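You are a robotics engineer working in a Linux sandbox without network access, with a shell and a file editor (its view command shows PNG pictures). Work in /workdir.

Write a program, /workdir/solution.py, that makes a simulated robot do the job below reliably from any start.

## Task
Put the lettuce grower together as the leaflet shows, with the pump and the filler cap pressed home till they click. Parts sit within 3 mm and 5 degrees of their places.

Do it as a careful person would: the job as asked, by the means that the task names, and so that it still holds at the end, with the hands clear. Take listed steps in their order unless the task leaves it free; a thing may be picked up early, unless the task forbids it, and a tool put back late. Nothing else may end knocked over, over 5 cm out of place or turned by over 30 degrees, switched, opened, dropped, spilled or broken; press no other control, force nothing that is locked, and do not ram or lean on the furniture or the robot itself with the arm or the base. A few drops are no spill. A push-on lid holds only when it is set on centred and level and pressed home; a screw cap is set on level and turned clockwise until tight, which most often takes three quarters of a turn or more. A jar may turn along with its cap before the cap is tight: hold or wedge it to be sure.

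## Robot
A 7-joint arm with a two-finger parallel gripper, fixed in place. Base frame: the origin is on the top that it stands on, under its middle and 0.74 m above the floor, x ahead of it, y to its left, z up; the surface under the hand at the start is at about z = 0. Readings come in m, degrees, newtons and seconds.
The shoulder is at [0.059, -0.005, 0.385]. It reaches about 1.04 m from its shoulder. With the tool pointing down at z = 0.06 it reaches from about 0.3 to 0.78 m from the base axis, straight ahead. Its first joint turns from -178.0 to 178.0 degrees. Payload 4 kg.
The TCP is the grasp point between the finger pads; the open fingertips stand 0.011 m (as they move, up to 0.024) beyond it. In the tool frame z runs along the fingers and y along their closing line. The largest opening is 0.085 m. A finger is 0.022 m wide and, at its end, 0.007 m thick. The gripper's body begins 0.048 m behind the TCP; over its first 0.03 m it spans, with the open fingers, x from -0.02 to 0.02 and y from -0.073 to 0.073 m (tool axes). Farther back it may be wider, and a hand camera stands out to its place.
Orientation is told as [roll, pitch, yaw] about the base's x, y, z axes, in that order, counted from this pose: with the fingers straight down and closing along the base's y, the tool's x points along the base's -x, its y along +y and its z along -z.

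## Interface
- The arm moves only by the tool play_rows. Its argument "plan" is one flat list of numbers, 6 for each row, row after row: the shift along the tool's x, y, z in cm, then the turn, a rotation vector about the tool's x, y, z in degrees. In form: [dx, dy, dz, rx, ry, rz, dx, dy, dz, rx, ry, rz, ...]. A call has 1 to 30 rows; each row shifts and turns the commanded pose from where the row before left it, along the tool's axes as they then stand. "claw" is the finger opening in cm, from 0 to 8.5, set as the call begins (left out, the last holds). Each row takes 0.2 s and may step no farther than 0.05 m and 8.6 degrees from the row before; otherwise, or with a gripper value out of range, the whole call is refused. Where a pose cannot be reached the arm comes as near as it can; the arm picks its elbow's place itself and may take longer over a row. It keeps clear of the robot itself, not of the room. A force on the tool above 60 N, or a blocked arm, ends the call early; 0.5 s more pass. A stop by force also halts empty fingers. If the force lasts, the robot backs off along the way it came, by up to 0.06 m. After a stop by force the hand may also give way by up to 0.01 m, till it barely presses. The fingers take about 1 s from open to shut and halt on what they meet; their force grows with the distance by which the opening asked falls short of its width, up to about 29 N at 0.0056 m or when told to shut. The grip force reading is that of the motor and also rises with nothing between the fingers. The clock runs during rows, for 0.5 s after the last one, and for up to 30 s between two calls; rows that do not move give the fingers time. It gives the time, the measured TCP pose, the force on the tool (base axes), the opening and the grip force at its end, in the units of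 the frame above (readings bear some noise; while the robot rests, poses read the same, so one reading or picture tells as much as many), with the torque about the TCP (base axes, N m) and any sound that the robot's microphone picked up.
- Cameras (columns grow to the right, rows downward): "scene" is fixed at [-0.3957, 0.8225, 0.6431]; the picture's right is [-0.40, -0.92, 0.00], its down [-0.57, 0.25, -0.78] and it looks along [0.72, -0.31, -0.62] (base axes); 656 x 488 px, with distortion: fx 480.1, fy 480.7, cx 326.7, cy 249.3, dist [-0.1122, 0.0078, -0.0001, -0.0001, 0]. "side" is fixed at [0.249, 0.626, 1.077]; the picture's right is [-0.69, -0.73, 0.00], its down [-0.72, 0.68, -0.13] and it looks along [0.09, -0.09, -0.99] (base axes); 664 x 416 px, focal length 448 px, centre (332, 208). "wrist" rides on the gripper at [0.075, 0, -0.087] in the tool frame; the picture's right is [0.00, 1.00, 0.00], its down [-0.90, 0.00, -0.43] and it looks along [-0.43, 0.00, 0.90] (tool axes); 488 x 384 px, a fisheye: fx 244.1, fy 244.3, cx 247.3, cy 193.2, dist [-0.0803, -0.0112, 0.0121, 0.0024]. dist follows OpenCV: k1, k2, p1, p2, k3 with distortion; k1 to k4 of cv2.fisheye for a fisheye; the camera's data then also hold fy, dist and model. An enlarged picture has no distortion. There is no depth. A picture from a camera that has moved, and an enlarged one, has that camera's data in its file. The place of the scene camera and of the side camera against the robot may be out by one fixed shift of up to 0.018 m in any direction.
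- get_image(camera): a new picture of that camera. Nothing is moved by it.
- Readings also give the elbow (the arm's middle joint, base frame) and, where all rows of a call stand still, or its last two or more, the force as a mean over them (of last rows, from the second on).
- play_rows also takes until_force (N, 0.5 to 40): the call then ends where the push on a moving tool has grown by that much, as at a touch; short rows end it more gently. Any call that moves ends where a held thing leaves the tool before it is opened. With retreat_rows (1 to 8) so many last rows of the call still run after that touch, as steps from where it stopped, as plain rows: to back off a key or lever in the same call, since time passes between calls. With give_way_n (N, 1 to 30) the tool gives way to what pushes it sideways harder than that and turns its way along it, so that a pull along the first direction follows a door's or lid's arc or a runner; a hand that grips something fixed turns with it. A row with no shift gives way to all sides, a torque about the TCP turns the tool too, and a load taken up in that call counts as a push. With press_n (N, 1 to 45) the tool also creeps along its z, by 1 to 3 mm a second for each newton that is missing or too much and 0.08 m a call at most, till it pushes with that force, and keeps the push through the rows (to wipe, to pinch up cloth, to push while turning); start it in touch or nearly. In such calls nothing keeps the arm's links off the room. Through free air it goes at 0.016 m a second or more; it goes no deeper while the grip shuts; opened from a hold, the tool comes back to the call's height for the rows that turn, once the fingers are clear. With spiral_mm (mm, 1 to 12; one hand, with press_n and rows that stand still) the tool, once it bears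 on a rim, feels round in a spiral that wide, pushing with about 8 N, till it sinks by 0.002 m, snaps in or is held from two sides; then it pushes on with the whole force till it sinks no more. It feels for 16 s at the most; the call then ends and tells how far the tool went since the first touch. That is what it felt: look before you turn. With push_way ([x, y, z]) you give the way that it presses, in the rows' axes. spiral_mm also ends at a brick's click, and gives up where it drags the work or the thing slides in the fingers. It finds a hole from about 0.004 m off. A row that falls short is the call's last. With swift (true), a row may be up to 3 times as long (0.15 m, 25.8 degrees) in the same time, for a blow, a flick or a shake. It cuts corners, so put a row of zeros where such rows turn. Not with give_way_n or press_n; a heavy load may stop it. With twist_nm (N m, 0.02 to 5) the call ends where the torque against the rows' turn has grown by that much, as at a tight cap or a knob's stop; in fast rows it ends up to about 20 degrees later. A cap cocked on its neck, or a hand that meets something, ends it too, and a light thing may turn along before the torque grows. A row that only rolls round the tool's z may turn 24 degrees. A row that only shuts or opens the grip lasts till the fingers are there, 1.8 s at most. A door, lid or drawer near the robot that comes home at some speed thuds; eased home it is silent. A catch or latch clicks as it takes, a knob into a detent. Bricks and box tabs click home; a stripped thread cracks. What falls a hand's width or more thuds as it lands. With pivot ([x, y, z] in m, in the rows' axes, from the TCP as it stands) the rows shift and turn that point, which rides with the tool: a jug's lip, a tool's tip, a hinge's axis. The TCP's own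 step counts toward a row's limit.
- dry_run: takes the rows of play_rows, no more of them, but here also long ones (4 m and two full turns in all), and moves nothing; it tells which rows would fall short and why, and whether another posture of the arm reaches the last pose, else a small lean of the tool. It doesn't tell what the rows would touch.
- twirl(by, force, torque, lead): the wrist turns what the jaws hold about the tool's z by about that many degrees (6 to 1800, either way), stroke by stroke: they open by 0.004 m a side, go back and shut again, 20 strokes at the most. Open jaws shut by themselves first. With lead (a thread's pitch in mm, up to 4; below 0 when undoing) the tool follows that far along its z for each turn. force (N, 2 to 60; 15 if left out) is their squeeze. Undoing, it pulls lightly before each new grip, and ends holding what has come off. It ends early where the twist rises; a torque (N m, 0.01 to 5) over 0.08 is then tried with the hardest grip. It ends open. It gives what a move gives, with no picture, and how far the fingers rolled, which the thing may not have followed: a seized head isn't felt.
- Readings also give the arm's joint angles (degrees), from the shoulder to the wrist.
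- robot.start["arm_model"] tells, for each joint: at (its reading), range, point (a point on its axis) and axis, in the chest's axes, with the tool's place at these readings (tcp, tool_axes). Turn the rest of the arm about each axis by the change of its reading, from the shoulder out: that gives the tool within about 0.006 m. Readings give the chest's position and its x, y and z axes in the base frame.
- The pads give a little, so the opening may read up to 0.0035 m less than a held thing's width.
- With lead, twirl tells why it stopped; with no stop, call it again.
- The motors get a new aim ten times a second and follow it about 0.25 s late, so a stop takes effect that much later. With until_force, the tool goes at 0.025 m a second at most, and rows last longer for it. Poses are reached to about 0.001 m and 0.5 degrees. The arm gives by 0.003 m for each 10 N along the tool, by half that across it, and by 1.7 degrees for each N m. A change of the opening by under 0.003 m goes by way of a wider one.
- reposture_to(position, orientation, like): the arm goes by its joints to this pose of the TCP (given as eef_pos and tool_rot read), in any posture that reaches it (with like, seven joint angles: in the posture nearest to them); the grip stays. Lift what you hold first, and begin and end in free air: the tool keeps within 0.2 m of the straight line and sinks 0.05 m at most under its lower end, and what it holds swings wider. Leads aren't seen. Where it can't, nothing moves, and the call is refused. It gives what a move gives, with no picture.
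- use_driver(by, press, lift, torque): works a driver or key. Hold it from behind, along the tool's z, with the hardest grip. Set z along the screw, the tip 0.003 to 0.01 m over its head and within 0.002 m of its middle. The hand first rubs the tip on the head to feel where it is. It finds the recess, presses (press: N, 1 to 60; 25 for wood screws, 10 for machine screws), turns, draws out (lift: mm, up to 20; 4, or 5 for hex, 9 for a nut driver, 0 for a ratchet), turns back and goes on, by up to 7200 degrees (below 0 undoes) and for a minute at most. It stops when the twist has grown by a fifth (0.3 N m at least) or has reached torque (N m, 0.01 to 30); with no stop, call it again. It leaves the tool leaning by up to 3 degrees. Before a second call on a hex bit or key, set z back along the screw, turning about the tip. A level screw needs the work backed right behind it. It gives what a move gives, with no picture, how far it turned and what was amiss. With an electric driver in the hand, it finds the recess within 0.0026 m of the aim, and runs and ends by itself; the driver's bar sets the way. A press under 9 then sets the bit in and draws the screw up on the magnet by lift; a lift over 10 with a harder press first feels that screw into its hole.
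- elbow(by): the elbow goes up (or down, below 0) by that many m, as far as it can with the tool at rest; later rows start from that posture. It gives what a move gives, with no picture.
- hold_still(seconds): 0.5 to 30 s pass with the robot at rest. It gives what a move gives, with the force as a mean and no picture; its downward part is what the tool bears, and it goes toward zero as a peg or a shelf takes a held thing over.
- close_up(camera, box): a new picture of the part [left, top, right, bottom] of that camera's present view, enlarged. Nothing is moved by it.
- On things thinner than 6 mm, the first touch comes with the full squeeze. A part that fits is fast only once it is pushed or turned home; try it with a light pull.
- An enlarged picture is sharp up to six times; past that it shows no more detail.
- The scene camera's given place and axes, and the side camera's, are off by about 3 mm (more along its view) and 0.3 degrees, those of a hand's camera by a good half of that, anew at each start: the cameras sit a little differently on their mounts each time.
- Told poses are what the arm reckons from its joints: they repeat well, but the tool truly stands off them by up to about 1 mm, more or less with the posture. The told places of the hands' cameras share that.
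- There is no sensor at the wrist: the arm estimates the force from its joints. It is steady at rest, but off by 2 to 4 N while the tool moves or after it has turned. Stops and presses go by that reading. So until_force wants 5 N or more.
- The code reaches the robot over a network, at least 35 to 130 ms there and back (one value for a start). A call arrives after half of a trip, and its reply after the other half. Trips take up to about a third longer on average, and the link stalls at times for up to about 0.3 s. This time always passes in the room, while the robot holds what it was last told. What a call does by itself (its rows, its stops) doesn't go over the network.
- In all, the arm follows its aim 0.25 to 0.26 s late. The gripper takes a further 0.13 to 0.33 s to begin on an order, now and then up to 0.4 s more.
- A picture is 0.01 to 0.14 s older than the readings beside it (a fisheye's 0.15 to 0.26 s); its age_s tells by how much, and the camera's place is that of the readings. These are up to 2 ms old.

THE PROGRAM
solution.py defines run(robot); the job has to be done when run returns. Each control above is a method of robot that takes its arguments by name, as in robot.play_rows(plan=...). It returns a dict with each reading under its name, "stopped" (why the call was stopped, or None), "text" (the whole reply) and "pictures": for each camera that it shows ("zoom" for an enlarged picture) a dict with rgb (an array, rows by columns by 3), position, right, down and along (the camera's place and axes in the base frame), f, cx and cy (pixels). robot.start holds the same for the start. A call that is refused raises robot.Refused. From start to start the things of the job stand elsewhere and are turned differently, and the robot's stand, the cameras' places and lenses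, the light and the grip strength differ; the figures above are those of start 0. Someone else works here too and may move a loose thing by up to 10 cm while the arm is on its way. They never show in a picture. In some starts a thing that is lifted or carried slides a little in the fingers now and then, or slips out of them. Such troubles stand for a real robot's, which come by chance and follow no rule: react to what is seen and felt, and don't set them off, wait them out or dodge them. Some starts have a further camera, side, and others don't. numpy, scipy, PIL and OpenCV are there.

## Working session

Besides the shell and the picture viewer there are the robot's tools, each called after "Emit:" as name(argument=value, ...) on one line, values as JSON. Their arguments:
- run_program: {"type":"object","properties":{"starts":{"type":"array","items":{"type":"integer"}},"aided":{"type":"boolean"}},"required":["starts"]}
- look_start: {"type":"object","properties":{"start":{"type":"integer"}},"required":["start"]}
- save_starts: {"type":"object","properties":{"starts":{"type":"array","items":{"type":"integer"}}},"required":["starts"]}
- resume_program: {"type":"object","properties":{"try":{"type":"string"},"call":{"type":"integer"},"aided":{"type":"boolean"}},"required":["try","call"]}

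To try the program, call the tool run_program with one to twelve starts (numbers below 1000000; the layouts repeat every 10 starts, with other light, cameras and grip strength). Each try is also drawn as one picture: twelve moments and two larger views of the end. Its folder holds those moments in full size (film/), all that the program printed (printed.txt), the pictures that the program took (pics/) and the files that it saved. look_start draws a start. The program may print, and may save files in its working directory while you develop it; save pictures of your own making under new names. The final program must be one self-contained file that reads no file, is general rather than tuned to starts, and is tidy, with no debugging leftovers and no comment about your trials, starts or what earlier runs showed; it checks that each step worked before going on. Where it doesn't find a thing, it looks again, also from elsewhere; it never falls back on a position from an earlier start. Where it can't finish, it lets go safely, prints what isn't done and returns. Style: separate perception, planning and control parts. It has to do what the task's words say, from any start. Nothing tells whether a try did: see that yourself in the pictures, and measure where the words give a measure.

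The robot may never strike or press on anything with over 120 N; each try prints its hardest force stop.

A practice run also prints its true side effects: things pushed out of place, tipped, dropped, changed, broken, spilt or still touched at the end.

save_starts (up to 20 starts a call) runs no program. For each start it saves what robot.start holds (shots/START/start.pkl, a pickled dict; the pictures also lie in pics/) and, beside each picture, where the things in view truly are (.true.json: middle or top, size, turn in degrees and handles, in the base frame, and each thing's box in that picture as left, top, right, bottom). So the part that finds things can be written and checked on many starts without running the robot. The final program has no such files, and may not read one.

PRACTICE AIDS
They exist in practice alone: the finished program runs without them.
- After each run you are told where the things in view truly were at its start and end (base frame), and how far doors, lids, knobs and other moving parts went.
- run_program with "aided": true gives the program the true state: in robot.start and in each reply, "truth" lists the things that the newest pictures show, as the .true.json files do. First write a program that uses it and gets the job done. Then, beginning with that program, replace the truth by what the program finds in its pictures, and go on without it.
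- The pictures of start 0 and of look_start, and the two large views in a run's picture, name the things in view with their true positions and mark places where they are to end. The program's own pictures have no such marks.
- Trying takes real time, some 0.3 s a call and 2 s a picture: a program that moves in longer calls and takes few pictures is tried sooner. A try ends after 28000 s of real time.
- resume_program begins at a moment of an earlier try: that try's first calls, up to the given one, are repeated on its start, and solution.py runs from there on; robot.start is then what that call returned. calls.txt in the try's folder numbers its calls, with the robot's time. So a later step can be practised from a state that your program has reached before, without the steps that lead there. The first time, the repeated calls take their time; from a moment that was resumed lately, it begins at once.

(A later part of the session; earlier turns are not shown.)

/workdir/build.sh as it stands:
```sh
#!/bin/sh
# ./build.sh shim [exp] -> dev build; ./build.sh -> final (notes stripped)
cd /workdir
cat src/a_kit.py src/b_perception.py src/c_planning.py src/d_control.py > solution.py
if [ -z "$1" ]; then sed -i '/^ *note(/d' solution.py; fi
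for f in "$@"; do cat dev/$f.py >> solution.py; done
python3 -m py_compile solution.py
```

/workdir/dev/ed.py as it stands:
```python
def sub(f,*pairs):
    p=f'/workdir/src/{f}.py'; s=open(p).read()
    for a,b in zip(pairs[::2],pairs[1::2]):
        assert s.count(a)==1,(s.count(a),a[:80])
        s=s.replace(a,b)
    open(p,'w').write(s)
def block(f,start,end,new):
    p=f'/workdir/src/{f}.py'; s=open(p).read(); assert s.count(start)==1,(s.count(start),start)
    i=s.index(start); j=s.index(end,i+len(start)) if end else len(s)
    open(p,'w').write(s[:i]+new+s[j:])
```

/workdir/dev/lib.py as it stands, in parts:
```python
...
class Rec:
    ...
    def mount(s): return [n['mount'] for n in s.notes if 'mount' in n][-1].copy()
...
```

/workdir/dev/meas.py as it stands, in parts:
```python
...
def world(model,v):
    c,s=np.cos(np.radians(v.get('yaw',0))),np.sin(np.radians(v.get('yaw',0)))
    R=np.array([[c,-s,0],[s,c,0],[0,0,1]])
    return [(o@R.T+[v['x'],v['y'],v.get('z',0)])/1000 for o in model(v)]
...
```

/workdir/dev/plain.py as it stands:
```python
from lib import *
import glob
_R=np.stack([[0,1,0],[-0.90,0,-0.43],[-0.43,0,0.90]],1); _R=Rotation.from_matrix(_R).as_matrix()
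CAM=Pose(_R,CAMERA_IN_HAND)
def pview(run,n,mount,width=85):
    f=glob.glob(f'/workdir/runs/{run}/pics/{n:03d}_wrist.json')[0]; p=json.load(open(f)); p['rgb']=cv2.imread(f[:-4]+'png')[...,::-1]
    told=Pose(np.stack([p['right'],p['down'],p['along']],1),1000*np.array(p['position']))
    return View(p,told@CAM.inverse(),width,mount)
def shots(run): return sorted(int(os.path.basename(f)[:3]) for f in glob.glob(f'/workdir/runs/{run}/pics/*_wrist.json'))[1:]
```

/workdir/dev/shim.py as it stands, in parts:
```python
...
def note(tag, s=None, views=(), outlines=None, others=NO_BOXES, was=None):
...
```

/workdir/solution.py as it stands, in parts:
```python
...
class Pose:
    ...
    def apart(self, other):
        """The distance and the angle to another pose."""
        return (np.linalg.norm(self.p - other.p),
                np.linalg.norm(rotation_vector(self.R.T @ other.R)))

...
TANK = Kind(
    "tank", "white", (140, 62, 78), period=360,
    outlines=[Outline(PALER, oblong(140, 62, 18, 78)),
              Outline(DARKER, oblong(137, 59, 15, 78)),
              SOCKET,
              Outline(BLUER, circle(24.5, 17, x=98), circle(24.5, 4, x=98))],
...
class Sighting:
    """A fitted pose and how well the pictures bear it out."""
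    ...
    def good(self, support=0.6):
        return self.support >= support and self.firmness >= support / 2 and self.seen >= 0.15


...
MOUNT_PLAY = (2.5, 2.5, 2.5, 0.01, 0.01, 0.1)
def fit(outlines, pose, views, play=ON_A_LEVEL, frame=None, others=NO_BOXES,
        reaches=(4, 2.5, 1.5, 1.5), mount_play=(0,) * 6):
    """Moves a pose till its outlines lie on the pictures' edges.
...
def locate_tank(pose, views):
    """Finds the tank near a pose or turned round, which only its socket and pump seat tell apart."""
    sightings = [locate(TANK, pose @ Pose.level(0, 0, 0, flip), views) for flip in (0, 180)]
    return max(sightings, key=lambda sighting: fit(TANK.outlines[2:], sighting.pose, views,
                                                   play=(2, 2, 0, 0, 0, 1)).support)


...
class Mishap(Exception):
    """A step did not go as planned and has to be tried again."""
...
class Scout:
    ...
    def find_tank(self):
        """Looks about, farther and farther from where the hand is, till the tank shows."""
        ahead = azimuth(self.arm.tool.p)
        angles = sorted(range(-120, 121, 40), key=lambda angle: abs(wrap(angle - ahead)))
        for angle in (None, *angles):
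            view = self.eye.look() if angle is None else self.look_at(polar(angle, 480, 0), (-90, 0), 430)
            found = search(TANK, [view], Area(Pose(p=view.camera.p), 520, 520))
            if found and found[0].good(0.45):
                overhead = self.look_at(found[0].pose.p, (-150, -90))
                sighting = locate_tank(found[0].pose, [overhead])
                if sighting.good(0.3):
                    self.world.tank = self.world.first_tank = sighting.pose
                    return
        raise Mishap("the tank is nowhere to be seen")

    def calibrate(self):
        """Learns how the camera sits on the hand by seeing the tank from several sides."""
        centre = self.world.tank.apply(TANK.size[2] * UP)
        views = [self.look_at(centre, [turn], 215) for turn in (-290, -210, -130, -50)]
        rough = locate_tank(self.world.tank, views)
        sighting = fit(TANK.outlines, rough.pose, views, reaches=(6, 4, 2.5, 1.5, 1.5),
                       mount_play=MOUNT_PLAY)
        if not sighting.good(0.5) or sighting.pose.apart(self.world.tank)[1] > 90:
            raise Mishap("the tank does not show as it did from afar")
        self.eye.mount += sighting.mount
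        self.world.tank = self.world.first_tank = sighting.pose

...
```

```bash
cd /workdir/dev && python3 - <<'E'
from ed import *
block('d_control','''        rough = locate_tank(self.world.tank, views)''','''        self.world.tank = self.world.first_tank = sighting.pose

    def recognise''','''        sighting = Sighting(self.world.tank)
        for reaches in ((12, 9), (9, 6), (6, 4), (4, 2.5), (2.5, 1.5, 1.5)):
            sighting = fit(TANK.outlines, sighting.pose, views, reaches=reaches, mount_play=MOUNT_PLAY)
            self.eye.mount += sighting.mount        # the views share it, so the next pass uses it
        note("calibrate", replace(sighting, mount=0 * sighting.mount), views, TANK.outlines)
        if not sighting.good(0.5) or locate_tank(sighting.pose, views).pose.apart(sighting.pose)[1] > 90:
            self.eye.mount[:] = 0
            raise Mishap("the tank does not show as it did from afar")
''')
E
cd .. && ./build.sh && cp solution.py final_v4.py && awk 'length>110{print FILENAME": "FNR": "length}' solution.py; sed -n '/def calibrate/,/def recognise/p' solution.py
```

```text
    def calibrate(self):
        """Learns how the camera sits on the hand by seeing the tank from several sides."""
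        centre = self.world.tank.apply(TANK.size[2] * UP)
        views = [self.look_at(centre, [turn], 215) for turn in (-290, -210, -130, -50)]
        sighting = Sighting(self.world.tank)
        for reaches in ((12, 9), (9, 6), (6, 4), (4, 2.5), (2.5, 1.5, 1.5)):
            sighting = fit(TANK.outlines, sighting.pose, views, reaches=reaches, mount_play=MOUNT_PLAY)
            self.eye.mount += sighting.mount        # the views share it, so the next pass uses it
        if not sighting.good(0.5) or locate_tank(sighting.pose, views).pose.apart(sighting.pose)[1] > 90:
            self.eye.mount[:] = 0
            raise Mishap("the tank does not show as it did from afar")
        self.world.tank = self.world.first_tank = sighting.pose

    def recognise(self, views):
```

Emit:
run_program(starts=[20117,24121,25122,26123,27124,28125,29126,30127,31128,32129,33130,34132])

```text
start 20117: the program ran to its end; ended at 527 s after 318 calls; force stops 0; side effects: none; picture: runs/057_start20117/film.png
truly, at the start (base frame, m): grow deck middle [0.138, 0.298, 0.027], turned -90.0 degrees; net basket middle [0.572, 0.203, 0.04], turned -180.0 degrees; seed pod middle [0.567, 0.293, 0.043], turned -180.0 degrees; clear dome middle [0.452, 0.403, 0.031], turned -180.0 degrees; net basket middle [0.652, 0.203, 0.04], turned -180.0 degrees; seed pod middle [0.647, 0.293, 0.043], turned -180.0 degrees; clear dome middle [0.537, 0.403, 0.031], turned -180.0 degrees; net basket middle [0.732, 0.203, 0.04], turned -180.0 degrees; seed pod middle [0.727, 0.293, 0.043], turned -180.0 degrees; clear dome middle [0.622, 0.403, 0.031], turned -180.0 degrees; lamp post middle [0.737, 0.403, 0.122], turned -180.0 degrees; lamp hood middle [-0.011, 0.303,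 0.024], turned -90.0 degrees; water pump middle [0.267, 0.398, 0.036], turned -180.0 degrees; filler cap middle [0.347, 0.398, 0.02], turned -180.0 degrees; grower tank middle [0.372, 0.245, 0.051], turned -180.0 degrees; grower board middle [0.362, 0.303, 0.019], turned -180.0 degrees
truly, at the end (base frame, m): grow deck middle [0.373, 0.258, 0.097], turned -180.0 degrees; net basket middle [0.33, 0.259, 0.082], turned -180.0 degrees; seed pod middle [0.331, 0.258, 0.089], turned -180.0 degrees; clear dome middle [0.33, 0.258, 0.116], turned -180.0 degrees; net basket middle [0.4, 0.259, 0.082], turned -180.0 degrees; seed pod middle [0.399, 0.259, 0.089], turned -179.0 degrees; clear dome middle [0.401, 0.258, 0.116], turned -180.0 degrees; net basket middle [0.471, 0.258, 0.082], turned 180.0 degrees; seed pod middle [0.471, 0.26, 0.089], turned 179.0 degrees; clear dome middle [0.471, 0.259, 0.116], turned 179.0 degrees; lamp post middle [0.372, 0.184, 0.142], turned 180.0 degrees; lamp hood middle [0.372, 0.229, 0.242], turned 180.0 degrees; water pump middle [0.274, 0.258, 0.044], turned 180.0 degrees; filler cap middle [0.268, 0.258, 0.102], turned 180.0 degrees; grower tank middle [0.372, 0.245, 0.051], turned 180.0 degrees; grower board middle [0.362, 0.303, 0.019], turned -180.0 degrees
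The grower is put together.

start 24121: the program ran to its end; ended at 13 s after 14 calls; force stops 0; side effects: none; picture: runs/057_start24121/film.png
truly, at the start (base frame, m): grow deck middle [0.138, 0.298, 0.027], turned -90.0 degrees; net basket middle [0.572, 0.203, 0.04], turned -180.0 degrees; seed pod middle [0.567, 0.293, 0.043], turned -180.0 degrees; clear dome middle [0.452, 0.403, 0.031], turned -180.0 degrees; net basket middle [0.652, 0.203, 0.04], turned -180.0 degrees; seed pod middle [0.647, 0.293, 0.043], turned -180.0 degrees; clear dome middle [0.537, 0.403, 0.031], turned -180.0 degrees; net basket middle [0.732, 0.203, 0.04], turned -180.0 degrees; seed pod middle [0.727, 0.293, 0.043], turned -180.0 degrees; clear dome middle [0.622, 0.403, 0.031], turned -180.0 degrees; lamp post middle [0.737, 0.403, 0.122], turned -180.0 degrees; lamp hood middle [-0.012, 0.303, 0.024], turned -90.0 degrees; water pump middle [0.267, 0.398, 0.036], turned -180.0 degrees; filler cap middle [0.347, 0.398, 0.02], turned -180.0 degrees
truly, at the end (base frame, m): grow deck middle [0.138, 0.298, 0.027], turned -90.0 degrees; net basket middle [0.572, 0.203, 0.04], turned -180.0 degrees; seed pod middle [0.567, 0.293, 0.043], turned -180.0 degrees; clear dome middle [0.452, 0.403, 0.031], turned -180.0 degrees; net basket middle [0.652, 0.203, 0.04], turned -180.0 degrees; seed pod middle [0.647, 0.293, 0.043], turned -180.0 degrees; clear dome middle [0.537, 0.403, 0.031], turned -180.0 degrees; net basket middle [0.732, 0.203, 0.04], turned -180.0 degrees; seed pod middle [0.727, 0.293, 0.043], turned -180.0 degrees; clear dome middle [0.622, 0.403, 0.031], turned -180.0 degrees; lamp post middle [0.737, 0.403, 0.122], turned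 -180.0 degrees; lamp hood middle [-0.012, 0.303, 0.024], turned -90.0 degrees; water pump middle [0.267, 0.398, 0.036], turned -180.0 degrees; filler cap middle [0.347, 0.398, 0.02], turned -180.0 degrees
Setback with the pump: the arm stopped short: stopped in row 1: the arm was blocked (arm near the robot's body); the commanded pose is now the measured one
Setback with the pump: the arm stopped short: stopped in row 1: the arm was blocked (arm near the robot's body); the commanded pose is now the measured one
Setback with the pump: the arm stopped short: stopped in row 1: the arm was blocked (arm near the robot's body); the commanded pose is now the measured one
Setback with the pump: the arm stopped short: stopped in row 1: the arm was blocked (arm near the robot's body); the commanded pose is now the measured one
Setback with the pump: the arm stopped short: stopped in row 2: the arm was blocked (arm near the robot's body); the commanded pose is now the measured one
Setback with the pump: the arm stopped short: stopped in row 3: the arm was blocked (arm near the robot's body); the commanded pose is now the measured one
Setback with the pump: the arm stopped short: stopped in row 2: the arm was blocked (arm near the robot's body); the commanded pose is now the measured one
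Not fitted: pump, deck, filler cap, basket, basket, basket, pod, pod, pod, dome, dome, dome, post, hood

start 25122: the program ran to its end; ended at 506 s after 318 calls; force stops 0; side effects: none; picture: runs/057_start25122/film.png
truly, at the start (base frame, m): grow deck middle [0.088, 0.448, 0.027], turned -90.0 degrees; net basket middle [0.522, 0.353, 0.04], turned -180.0 degrees; seed pod middle [0.517, 0.443, 0.043], turned -180.0 degrees; clear dome middle [0.402, 0.553, 0.031], turned -180.0 degrees; net basket middle [0.602, 0.353, 0.04], turned -180.0 degrees; seed pod middle [0.597, 0.443, 0.043], turned -180.0 degrees; clear dome middle [0.487, 0.553, 0.031], turned -180.0 degrees; net basket middle [0.682, 0.353, 0.04], turned -180.0 degrees; seed pod middle [0.677, 0.443, 0.043], turned -180.0 degrees; clear dome middle [0.572, 0.553, 0.031], turned -180.0 degrees; lamp post middle [0.687, 0.553, 0.122], turned -180.0 degrees; lamp hood middle [-0.062, 0.453, 0.024], turned -90.0 degrees; water pump middle [0.217, 0.548, 0.036], turned -180.0 degrees; filler cap middle [0.297, 0.548, 0.02], turned -180.0 degrees; grower leaflet middle [0.386, 0.108, 0.133], turned 167.0 degrees
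truly, at the end (base frame, m): grow deck middle [0.322, 0.409, 0.097], turned -180.0 degrees; net basket middle [0.28, 0.409, 0.082], turned -180.0 degrees; seed pod middle [0.279, 0.408, 0.089], turned 179.0 degrees; clear dome middle [0.28, 0.409, 0.116], turned -180.0 degrees; net basket middle [0.349, 0.409, 0.082], turned 180.0 degrees; seed pod middle [0.349, 0.409, 0.089], turned -180.0 degrees; clear dome middle [0.349, 0.409, 0.116], turned 180.0 degrees; net basket middle [0.42, 0.409, 0.082], turned -180.0 degrees; seed pod middle [0.419, 0.41, 0.089], turned -179.0 degrees; clear dome middle [0.421, 0.409, 0.116], turned -180.0 degrees; lamp post middle [0.322, 0.334, 0.142], turned -180.0 degrees; lamp hood middle [0.322, 0.379, 0.242], turned -180.0 degrees; water pump middle [0.224, 0.408, 0.044], turned -180.0 degrees; filler cap middle [0.217, 0.409, 0.102], turned -180.0 degrees; grower tank middle [0.322, 0.395, 0.051], turned -180.0 degrees; grower board middle [0.312, 0.453, 0.019], turned -180.0 degrees
The grower is put together.

start 26123: the program ran to its end; ended at 588 s after 343 calls; force stops 0; side effects: none; picture: runs/057_start26123/film.png
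truly, at the start (base frame, m): grow deck middle [0.138, 0.298, 0.027], turned -90.0 degrees; net basket middle [0.572, 0.203, 0.04], turned -180.0 degrees; seed pod middle [0.567, 0.293, 0.043], turned -180.0 degrees; clear dome middle [0.452, 0.403, 0.031], turned -180.0 degrees; net basket middle [0.652, 0.203, 0.04], turned -180.0 degrees; seed pod middle [0.647, 0.293, 0.043], turned -180.0 degrees; clear dome middle [0.537, 0.403, 0.031], turned -180.0 degrees; net basket middle [0.732, 0.203, 0.04], turned -180.0 degrees; seed pod middle [0.727, 0.293, 0.043], turned -180.0 degrees; clear dome middle [0.622, 0.403, 0.031], turned -180.0 degrees; lamp post middle [0.737, 0.403, 0.122], turned -180.0 degrees; lamp hood middle [-0.012, 0.303, 0.024], turned -90.0 degrees; water pump middle [0.267, 0.398, 0.036], turned -180.0 degrees; filler cap middle [0.347, 0.398, 0.02], turned -180.0 degrees; grower tank middle [0.372, 0.245, 0.051], turned -180.0 degrees; grower board middle [0.362, 0.303, 0.019], turned -180.0 degrees
truly, at the end (base frame, m): grow deck middle [0.371, 0.259, 0.097], turned -180.0 degrees; net basket middle [0.329, 0.258, 0.082], turned 179.0 degrees; seed pod middle [0.33, 0.259, 0.089], turned 180.0 degrees; clear dome middle [0.33, 0.259, 0.116], turned 180.0 degrees; net basket middle [0.4, 0.258, 0.082], turned 180.0 degrees; seed pod middle [0.399, 0.258, 0.089], turned 180.0 degrees; clear dome middle [0.401, 0.258, 0.116], turned 180.0 degrees; net basket middle [0.469, 0.259, 0.082], turned -180.0 degrees; seed pod middle [0.47, 0.258, 0.089], turned 180.0 degrees; clear dome middle [0.47, 0.259, 0.116], turned 180.0 degrees; lamp post middle [0.372, 0.184, 0.142], turned -180.0 degrees; lamp hood middle [0.372, 0.229, 0.242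], turned -180.0 degrees; water pump middle [0.274, 0.258, 0.044], turned -180.0 degrees; filler cap middle [0.266, 0.259, 0.102], turned -180.0 degrees; grower tank middle [0.372, 0.245, 0.051], turned -180.0 degrees; grower board middle [0.362, 0.303, 0.019], turned -180.0 degrees
Setback with the deck: the deck is not where it was
The grower is put together.

start 27124: the program ran to its end; ended at 517 s after 321 calls; force stops 0; side effects: none; picture: runs/057_start27124/film.png
truly, at the start (base frame, m): grow deck middle [0.138, 0.298, 0.027], turned -90.0 degrees; net basket middle [0.572, 0.203, 0.04], turned -180.0 degrees; seed pod middle [0.567, 0.293, 0.043], turned -180.0 degrees; clear dome middle [0.452, 0.403, 0.031], turned -180.0 degrees; net basket middle [0.652, 0.203, 0.04], turned -180.0 degrees; seed pod middle [0.647, 0.293, 0.043], turned -180.0 degrees; clear dome middle [0.537, 0.403, 0.031], turned -180.0 degrees; net basket middle [0.732, 0.203, 0.04], turned -180.0 degrees; seed pod middle [0.727, 0.293, 0.043], turned -180.0 degrees; clear dome middle [0.622, 0.403, 0.031], turned -180.0 degrees; lamp post middle [0.737, 0.403, 0.122], turned -180.0 degrees; lamp hood middle [-0.012, 0.303, 0.024], turned -90.0 degrees; water pump middle [0.267, 0.398, 0.036], turned -180.0 degrees; filler cap middle [0.347, 0.398, 0.02], turned -180.0 degrees; grower tank middle [0.372, 0.245, 0.051], turned -180.0 degrees; grower board middle [0.362, 0.303, 0.019], turned -180.0 degrees
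truly, at the end (base frame, m): grow deck middle [0.372, 0.258, 0.097], turned 180.0 degrees; net basket middle [0.33, 0.258, 0.082], turned 180.0 degrees; seed pod middle [0.33, 0.258, 0.089], turned 179.0 degrees; clear dome middle [0.329, 0.258, 0.116], turned 179.0 degrees; net basket middle [0.4, 0.258, 0.082], turned 180.0 degrees; seed pod middle [0.401, 0.258, 0.089], turned 179.0 degrees; clear dome middle [0.401, 0.259, 0.116], turned 180.0 degrees; net basket middle [0.47, 0.258, 0.082], turned -180.0 degrees; seed pod middle [0.469, 0.259, 0.089], turned 179.0 degrees; clear dome middle [0.471, 0.259, 0.116], turned -180.0 degrees; lamp post middle [0.372, 0.184, 0.142], turned -180.0 degrees; lamp hood middle [0.372, 0.23, 0.242], turned -180.0 degrees; water pump middle [0.274, 0.258, 0.044], turned -180.0 degrees; filler cap middle [0.267, 0.259, 0.102], turned 179.0 degrees; grower tank middle [0.372, 0.245, 0.051], turned -180.0 degrees; grower board middle [0.362, 0.303, 0.019], turned -180.0 degrees
The grower is put together.

start 28125: the program ran to its end; ended at 596 s after 347 calls; force stops 0; side effects: none; picture: runs/057_start28125/film.png
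truly, at the start (base frame, m): grow deck middle [0.138, 0.298, 0.027], turned -90.0 degrees; net basket middle [0.572, 0.203, 0.04], turned -180.0 degrees; seed pod middle [0.567, 0.293, 0.043], turned -180.0 degrees; clear dome middle [0.452, 0.403, 0.031], turned -180.0 degrees; net basket middle [0.652, 0.203, 0.04], turned -180.0 degrees; seed pod middle [0.647, 0.293, 0.043], turned -180.0 degrees; clear dome middle [0.537, 0.403, 0.031], turned -180.0 degrees; net basket middle [0.732, 0.203, 0.04], turned -180.0 degrees; seed pod middle [0.727, 0.293, 0.043], turned -180.0 degrees; clear dome middle [0.622, 0.403, 0.031], turned -180.0 degrees; lamp post middle [0.737, 0.403, 0.122], turned -180.0 degrees; lamp hood middle [-0.012, 0.303, 0.024], turned -90.0 degrees; water pump middle [0.267, 0.398, 0.036], turned -180.0 degrees; filler cap middle [0.347, 0.398, 0.02], turned -180.0 degrees; grower leaflet middle [0.463, -0.058, 0.133], turned 177.0 degrees; grower tank middle [0.372, 0.245, 0.051], turned -180.0 degrees
truly, at the end (base frame, m): grow deck middle [0.371, 0.258, 0.097], turned -180.0 degrees; net basket middle [0.33, 0.257, 0.082], turned -180.0 degrees; seed pod middle [0.33, 0.257, 0.089], turned -180.0 degrees; clear dome middle [0.33, 0.257, 0.116], turned 180.0 degrees; net basket middle [0.399, 0.257, 0.082], turned 180.0 degrees; seed pod middle [0.4, 0.258, 0.089], turned 180.0 degrees; clear dome middle [0.399, 0.258, 0.116], turned 180.0 degrees; net basket middle [0.469, 0.258, 0.082], turned -179.0 degrees; seed pod middle [0.468, 0.258, 0.089], turned -180.0 degrees; clear dome middle [0.47, 0.257, 0.116], turned -180.0 degrees; lamp post middle [0.372, 0.184, 0.142], turned -180.0 degrees; lamp hood middle [0.372, 0.229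, 0.242], turned -180.0 degrees; water pump middle [0.274, 0.258, 0.044], turned 180.0 degrees; filler cap middle [0.266, 0.258, 0.102], turned 179.0 degrees; grower tank middle [0.372, 0.245, 0.051], turned -180.0 degrees; grower board middle [0.362, 0.303, 0.019], turned -180.0 degrees
Setback with the hood: the arm finds no way to change its posture
The grower is put together.

start 29126: the program ran to its end; ended at 566 s after 334 calls; force stops 0; side effects: none; picture: runs/057_start29126/film.png
truly, at the start (base frame, m): grow deck middle [0.138, 0.298, 0.027], turned -90.0 degrees; net basket middle [0.572, 0.203, 0.04], turned -180.0 degrees; seed pod middle [0.567, 0.293, 0.043], turned -180.0 degrees; clear dome middle [0.452, 0.403, 0.031], turned -180.0 degrees; net basket middle [0.652, 0.203, 0.04], turned -180.0 degrees; seed pod middle [0.647, 0.293, 0.043], turned -180.0 degrees; clear dome middle [0.537, 0.403, 0.031], turned -180.0 degrees; net basket middle [0.732, 0.203, 0.04], turned -180.0 degrees; seed pod middle [0.727, 0.293, 0.043], turned -180.0 degrees; clear dome middle [0.622, 0.403, 0.031], turned -180.0 degrees; lamp post middle [0.737, 0.403, 0.122], turned -180.0 degrees; lamp hood middle [-0.012, 0.303, 0.024], turned -90.0 degrees; water pump middle [0.267, 0.398, 0.036], turned -180.0 degrees; filler cap middle [0.347, 0.398, 0.02], turned -180.0 degrees; grower leaflet middle [0.443, -0.037, 0.133], turned -168.0 degrees; grower tank middle [0.372, 0.245, 0.051], turned -180.0 degrees
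truly, at the end (base frame, m): grow deck middle [0.372, 0.258, 0.097], turned -180.0 degrees; net basket middle [0.33, 0.258, 0.082], turned -180.0 degrees; seed pod middle [0.33, 0.257, 0.089], turned 180.0 degrees; clear dome middle [0.33, 0.258, 0.116], turned -180.0 degrees; net basket middle [0.401, 0.258, 0.082], turned -179.0 degrees; seed pod middle [0.401, 0.259, 0.089], turned -180.0 degrees; clear dome middle [0.402, 0.258, 0.116], turned -179.0 degrees; net basket middle [0.471, 0.258, 0.082], turned -179.0 degrees; seed pod middle [0.471, 0.258, 0.089], turned -180.0 degrees; clear dome middle [0.471, 0.258, 0.116], turned -179.0 degrees; lamp post middle [0.372, 0.184, 0.142], turned -180.0 degrees; lamp hood middle [0.372, 0.229, 0.242], turned -180.0 degrees; water pump middle [0.274, 0.257, 0.044], turned -180.0 degrees; filler cap middle [0.267, 0.257, 0.102], turned -180.0 degrees; grower tank middle [0.372, 0.245, 0.051], turned -180.0 degrees; grower board middle [0.362, 0.303, 0.019], turned -180.0 degrees
Setback with the deck: the deck is not where it was
The grower is put together.

start 30127: the program ran to its end; ended at 599 s after 341 calls; force stops 0; side effects: none; picture: runs/057_start30127/film.png
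truly, at the start (base frame, m): grow deck middle [0.138, 0.298, 0.027], turned -90.0 degrees; net basket middle [0.572, 0.203, 0.04], turned -180.0 degrees; seed pod middle [0.567, 0.293, 0.043], turned -180.0 degrees; clear dome middle [0.452, 0.403, 0.031], turned -180.0 degrees; net basket middle [0.652, 0.203, 0.04], turned -180.0 degrees; seed pod middle [0.647, 0.293, 0.043], turned -180.0 degrees; clear dome middle [0.537, 0.403, 0.031], turned -180.0 degrees; net basket middle [0.732, 0.203, 0.04], turned -180.0 degrees; seed pod middle [0.727, 0.293, 0.043], turned -180.0 degrees; clear dome middle [0.622, 0.403, 0.031], turned -180.0 degrees; lamp post middle [0.737, 0.403, 0.122], turned -180.0 degrees; lamp hood middle [-0.012, 0.303, 0.024], turned -90.0 degrees; water pump middle [0.267, 0.398, 0.036], turned -180.0 degrees; filler cap middle [0.347, 0.398, 0.02], turned -180.0 degrees; grower tank middle [0.372, 0.245, 0.051], turned -180.0 degrees; grower board middle [0.362, 0.303, 0.019], turned -180.0 degrees
truly, at the end (base frame, m): grow deck middle [0.372, 0.259, 0.097], turned 180.0 degrees; net basket middle [0.33, 0.259, 0.082], turned 179.0 degrees; seed pod middle [0.33, 0.259, 0.089], turned 178.0 degrees; clear dome middle [0.331, 0.259, 0.116], turned 179.0 degrees; net basket middle [0.401, 0.259, 0.082], turned 180.0 degrees; seed pod middle [0.4, 0.259, 0.089], turned 180.0 degrees; clear dome middle [0.4, 0.258, 0.116], turned 180.0 degrees; net basket middle [0.471, 0.258, 0.082], turned -180.0 degrees; seed pod middle [0.47, 0.259, 0.089], turned 179.0 degrees; clear dome middle [0.472, 0.259, 0.116], turned -180.0 degrees; lamp post middle [0.372, 0.184, 0.142], turned -180.0 degrees; lamp hood middle [0.372, 0.229, 0.242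], turned -180.0 degrees; water pump middle [0.274, 0.258, 0.044], turned -165.0 degrees; filler cap middle [0.267, 0.259, 0.102], turned 179.0 degrees; grower tank middle [0.372, 0.245, 0.051], turned -180.0 degrees; grower board middle [0.362, 0.303, 0.019], turned -180.0 degrees
Setback with the post: no grip on the post is free and within reach
The grower is put together.

start 31128: the program ran to its end; ended at 535 s after 326 calls; force stops 0; side effects: none; picture: runs/057_start31128/film.png
truly, at the start (base frame, m): grow deck middle [0.138, 0.298, 0.027], turned -90.0 degrees; net basket middle [0.572, 0.203, 0.04], turned -180.0 degrees; seed pod middle [0.567, 0.293, 0.043], turned -180.0 degrees; clear dome middle [0.452, 0.403, 0.031], turned -180.0 degrees; net basket middle [0.652, 0.203, 0.04], turned -180.0 degrees; seed pod middle [0.647, 0.293, 0.043], turned -180.0 degrees; clear dome middle [0.537, 0.403, 0.031], turned -180.0 degrees; net basket middle [0.732, 0.203, 0.04], turned -180.0 degrees; seed pod middle [0.727, 0.293, 0.043], turned -180.0 degrees; clear dome middle [0.622, 0.403, 0.031], turned -180.0 degrees; lamp post middle [0.737, 0.403, 0.122], turned -180.0 degrees; lamp hood middle [-0.011, 0.303, 0.024], turned -90.0 degrees; water pump middle [0.267, 0.398, 0.036], turned -180.0 degrees; filler cap middle [0.347, 0.398, 0.02], turned -180.0 degrees; grower tank middle [0.372, 0.245, 0.051], turned -180.0 degrees; grower board middle [0.362, 0.303, 0.019], turned -180.0 degrees
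truly, at the end (base frame, m): grow deck middle [0.372, 0.258, 0.097], turned 180.0 degrees; net basket middle [0.33, 0.258, 0.082], turned 179.0 degrees; seed pod middle [0.331, 0.259, 0.089], turned 179.0 degrees; clear dome middle [0.331, 0.258, 0.116], turned 180.0 degrees; net basket middle [0.4, 0.257, 0.082], turned -180.0 degrees; seed pod middle [0.401, 0.257, 0.089], turned -169.0 degrees; clear dome middle [0.401, 0.257, 0.116], turned -175.0 degrees; net basket middle [0.471, 0.258, 0.082], turned -180.0 degrees; seed pod middle [0.471, 0.257, 0.089], turned -180.0 degrees; clear dome middle [0.471, 0.258, 0.116], turned -180.0 degrees; lamp post middle [0.372, 0.184, 0.142], turned -180.0 degrees; lamp hood middle [0.372, 0.229, 0.242], turned -180.0 degrees; water pump middle [0.274, 0.258, 0.044], turned -179.0 degrees; filler cap middle [0.267, 0.258, 0.102], turned -180.0 degrees; grower tank middle [0.372, 0.245, 0.051], turned -180.0 degrees; grower board middle [0.362, 0.303, 0.019], turned -180.0 degrees
The grower is put together.

start 32129: the program ran to its end; ended at 547 s after 316 calls; force stops 0; side effects: none; picture: runs/057_start32129/film.png
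truly, at the start (base frame, m): grow deck middle [0.088, 0.448, 0.027], turned -90.0 degrees; net basket middle [0.522, 0.353, 0.04], turned -180.0 degrees; seed pod middle [0.517, 0.443, 0.043], turned -180.0 degrees; clear dome middle [0.402, 0.553, 0.031], turned -180.0 degrees; net basket middle [0.602, 0.353, 0.04], turned -180.0 degrees; seed pod middle [0.597, 0.443, 0.043], turned -180.0 degrees; clear dome middle [0.487, 0.553, 0.031], turned -180.0 degrees; net basket middle [0.682, 0.353, 0.04], turned -180.0 degrees; seed pod middle [0.677, 0.443, 0.043], turned -180.0 degrees; clear dome middle [0.572, 0.553, 0.031], turned -180.0 degrees; lamp post middle [0.687, 0.553, 0.122], turned -180.0 degrees; lamp hood middle [-0.062, 0.453, 0.024], turned -90.0 degrees; water pump middle [0.217, 0.548, 0.036], turned -180.0 degrees; filler cap middle [0.297, 0.548, 0.02], turned -180.0 degrees; grower leaflet middle [0.388, 0.099, 0.133], turned 173.0 degrees; grower tank middle [0.322, 0.395, 0.051], turned -180.0 degrees
truly, at the end (base frame, m): grow deck middle [0.322, 0.409, 0.097], turned -180.0 degrees; net basket middle [0.28, 0.408, 0.082], turned -179.0 degrees; seed pod middle [0.28, 0.408, 0.089], turned 180.0 degrees; clear dome middle [0.28, 0.408, 0.116], turned -180.0 degrees; net basket middle [0.35, 0.409, 0.082], turned 180.0 degrees; seed pod middle [0.351, 0.409, 0.089], turned -180.0 degrees; clear dome middle [0.35, 0.409, 0.116], turned 180.0 degrees; net basket middle [0.42, 0.409, 0.082], turned 180.0 degrees; seed pod middle [0.419, 0.409, 0.089], turned -180.0 degrees; clear dome middle [0.42, 0.409, 0.116], turned -179.0 degrees; lamp post middle [0.322, 0.334, 0.142], turned -180.0 degrees; lamp hood middle [0.321, 0.379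, 0.242], turned 180.0 degrees; water pump middle [0.224, 0.408, 0.044], turned 132.0 degrees; filler cap middle [0.217, 0.408, 0.102], turned -179.0 degrees; grower tank middle [0.322, 0.395, 0.051], turned 180.0 degrees; grower board middle [0.312, 0.453, 0.019], turned -180.0 degrees
The grower is put together.

start 33130: the program ran to its end; ended at 509 s after 321 calls; force stops 0; side effects: none; picture: runs/057_start33130/film.png
truly, at the start (base frame, m): grow deck middle [0.088, 0.448, 0.027], turned -90.0 degrees; net basket middle [0.522, 0.353, 0.04], turned -180.0 degrees; seed pod middle [0.517, 0.443, 0.043], turned -180.0 degrees; clear dome middle [0.402, 0.553, 0.031], turned -180.0 degrees; net basket middle [0.602, 0.353, 0.04], turned -180.0 degrees; seed pod middle [0.597, 0.443, 0.043], turned -180.0 degrees; clear dome middle [0.487, 0.553, 0.031], turned -180.0 degrees; net basket middle [0.682, 0.353, 0.04], turned -180.0 degrees; seed pod middle [0.677, 0.443, 0.043], turned -180.0 degrees; clear dome middle [0.572, 0.553, 0.031], turned -180.0 degrees; lamp post middle [0.687, 0.553, 0.122], turned -180.0 degrees; lamp hood middle [-0.062, 0.453, 0.024], turned -90.0 degrees; water pump middle [0.217, 0.548, 0.036], turned -180.0 degrees; filler cap middle [0.297, 0.548, 0.02], turned -180.0 degrees; grower tank middle [0.322, 0.395, 0.051], turned -180.0 degrees; grower board middle [0.312, 0.453, 0.019], turned -180.0 degrees
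truly, at the end (base frame, m): grow deck middle [0.321, 0.408, 0.097], turned -180.0 degrees; net basket middle [0.28, 0.407, 0.082], turned -180.0 degrees; seed pod middle [0.28, 0.408, 0.089], turned -180.0 degrees; clear dome middle [0.28, 0.407, 0.116], turned -180.0 degrees; net basket middle [0.349, 0.407, 0.082], turned -180.0 degrees; seed pod middle [0.349, 0.408, 0.089], turned -180.0 degrees; clear dome middle [0.35, 0.408, 0.116], turned -180.0 degrees; net basket middle [0.418, 0.407, 0.082], turned -180.0 degrees; seed pod middle [0.418, 0.408, 0.089], turned -180.0 degrees; clear dome middle [0.419, 0.407, 0.116], turned -178.0 degrees; lamp post middle [0.322, 0.334, 0.142], turned -180.0 degrees; lamp hood middle [0.322, 0.379, 0.242], turned -180.0 degrees; water pump middle [0.224, 0.408, 0.044], turned -180.0 degrees; filler cap middle [0.216, 0.407, 0.102], turned -180.0 degrees; grower tank middle [0.322, 0.395, 0.051], turned -180.0 degrees; grower board middle [0.312, 0.453, 0.019], turned -180.0 degrees
The grower is put together.

start 34132: the program ran to its end; ended at 515 s after 318 calls; force stops 0; side effects: none; picture: runs/057_start34132/film.png
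truly, at the start (base frame, m): grow deck middle [0.088, 0.448, 0.027], turned -90.0 degrees; net basket middle [0.522, 0.353, 0.04], turned -180.0 degrees; seed pod middle [0.517, 0.443, 0.043], turned -180.0 degrees; clear dome middle [0.402, 0.553, 0.031], turned -180.0 degrees; net basket middle [0.602, 0.353, 0.04], turned -180.0 degrees; seed pod middle [0.597, 0.443, 0.043], turned -180.0 degrees; clear dome middle [0.487, 0.553, 0.031], turned -180.0 degrees; net basket middle [0.682, 0.353, 0.04], turned -180.0 degrees; seed pod middle [0.677, 0.443, 0.043], turned -180.0 degrees; clear dome middle [0.572, 0.553, 0.031], turned -180.0 degrees; lamp post middle [0.687, 0.553, 0.122], turned -180.0 degrees; lamp hood middle [-0.062, 0.453, 0.024], turned -90.0 degrees; water pump middle [0.217, 0.548, 0.036], turned -180.0 degrees; filler cap middle [0.297, 0.548, 0.02], turned -180.0 degrees; grower tank middle [0.322, 0.395, 0.051], turned -180.0 degrees; grower board middle [0.312, 0.453, 0.019], turned -180.0 degrees
truly, at the end (base frame, m): grow deck middle [0.323, 0.408, 0.097], turned -180.0 degrees; net basket middle [0.281, 0.409, 0.082], turned 179.0 degrees; seed pod middle [0.281, 0.408, 0.089], turned 179.0 degrees; clear dome middle [0.281, 0.409, 0.116], turned -180.0 degrees; net basket middle [0.351, 0.408, 0.082], turned 180.0 degrees; seed pod middle [0.351, 0.408, 0.089], turned 179.0 degrees; clear dome middle [0.351, 0.409, 0.116], turned 180.0 degrees; net basket middle [0.421, 0.408, 0.082], turned 180.0 degrees; seed pod middle [0.421, 0.408, 0.089], turned 180.0 degrees; clear dome middle [0.422, 0.408, 0.116], turned -180.0 degrees; lamp post middle [0.322, 0.334, 0.142], turned 180.0 degrees; lamp hood middle [0.323, 0.379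, 0.241], turned 180.0 degrees; water pump middle [0.224, 0.408, 0.044], turned -170.0 degrees; filler cap middle [0.218, 0.408, 0.102], turned 180.0 degrees; grower tank middle [0.322, 0.395, 0.051], turned 180.0 degrees; grower board middle [0.312, 0.453, 0.019], turned -180.0 degrees
The grower is put together.
```

```bash
cd /workdir; cat runs/057_start24121/calls.txt | tr '\n' ';'; ./build.sh shim
```

```text
1 0.1 s get_image;2 1.8 s play_rows;3 1.9 s get_image;4 3.6 s play_rows;5 3.6 s get_image;6 5.3 s play_rows;7 5.4 s get_image;8 7.0 s play_rows;9 7.0 s get_image;10 8.8 s play_rows;11 8.8 s get_image;12 10.9 s play_rows;13 10.9 s get_image;14 12.9 s play_rows;
```

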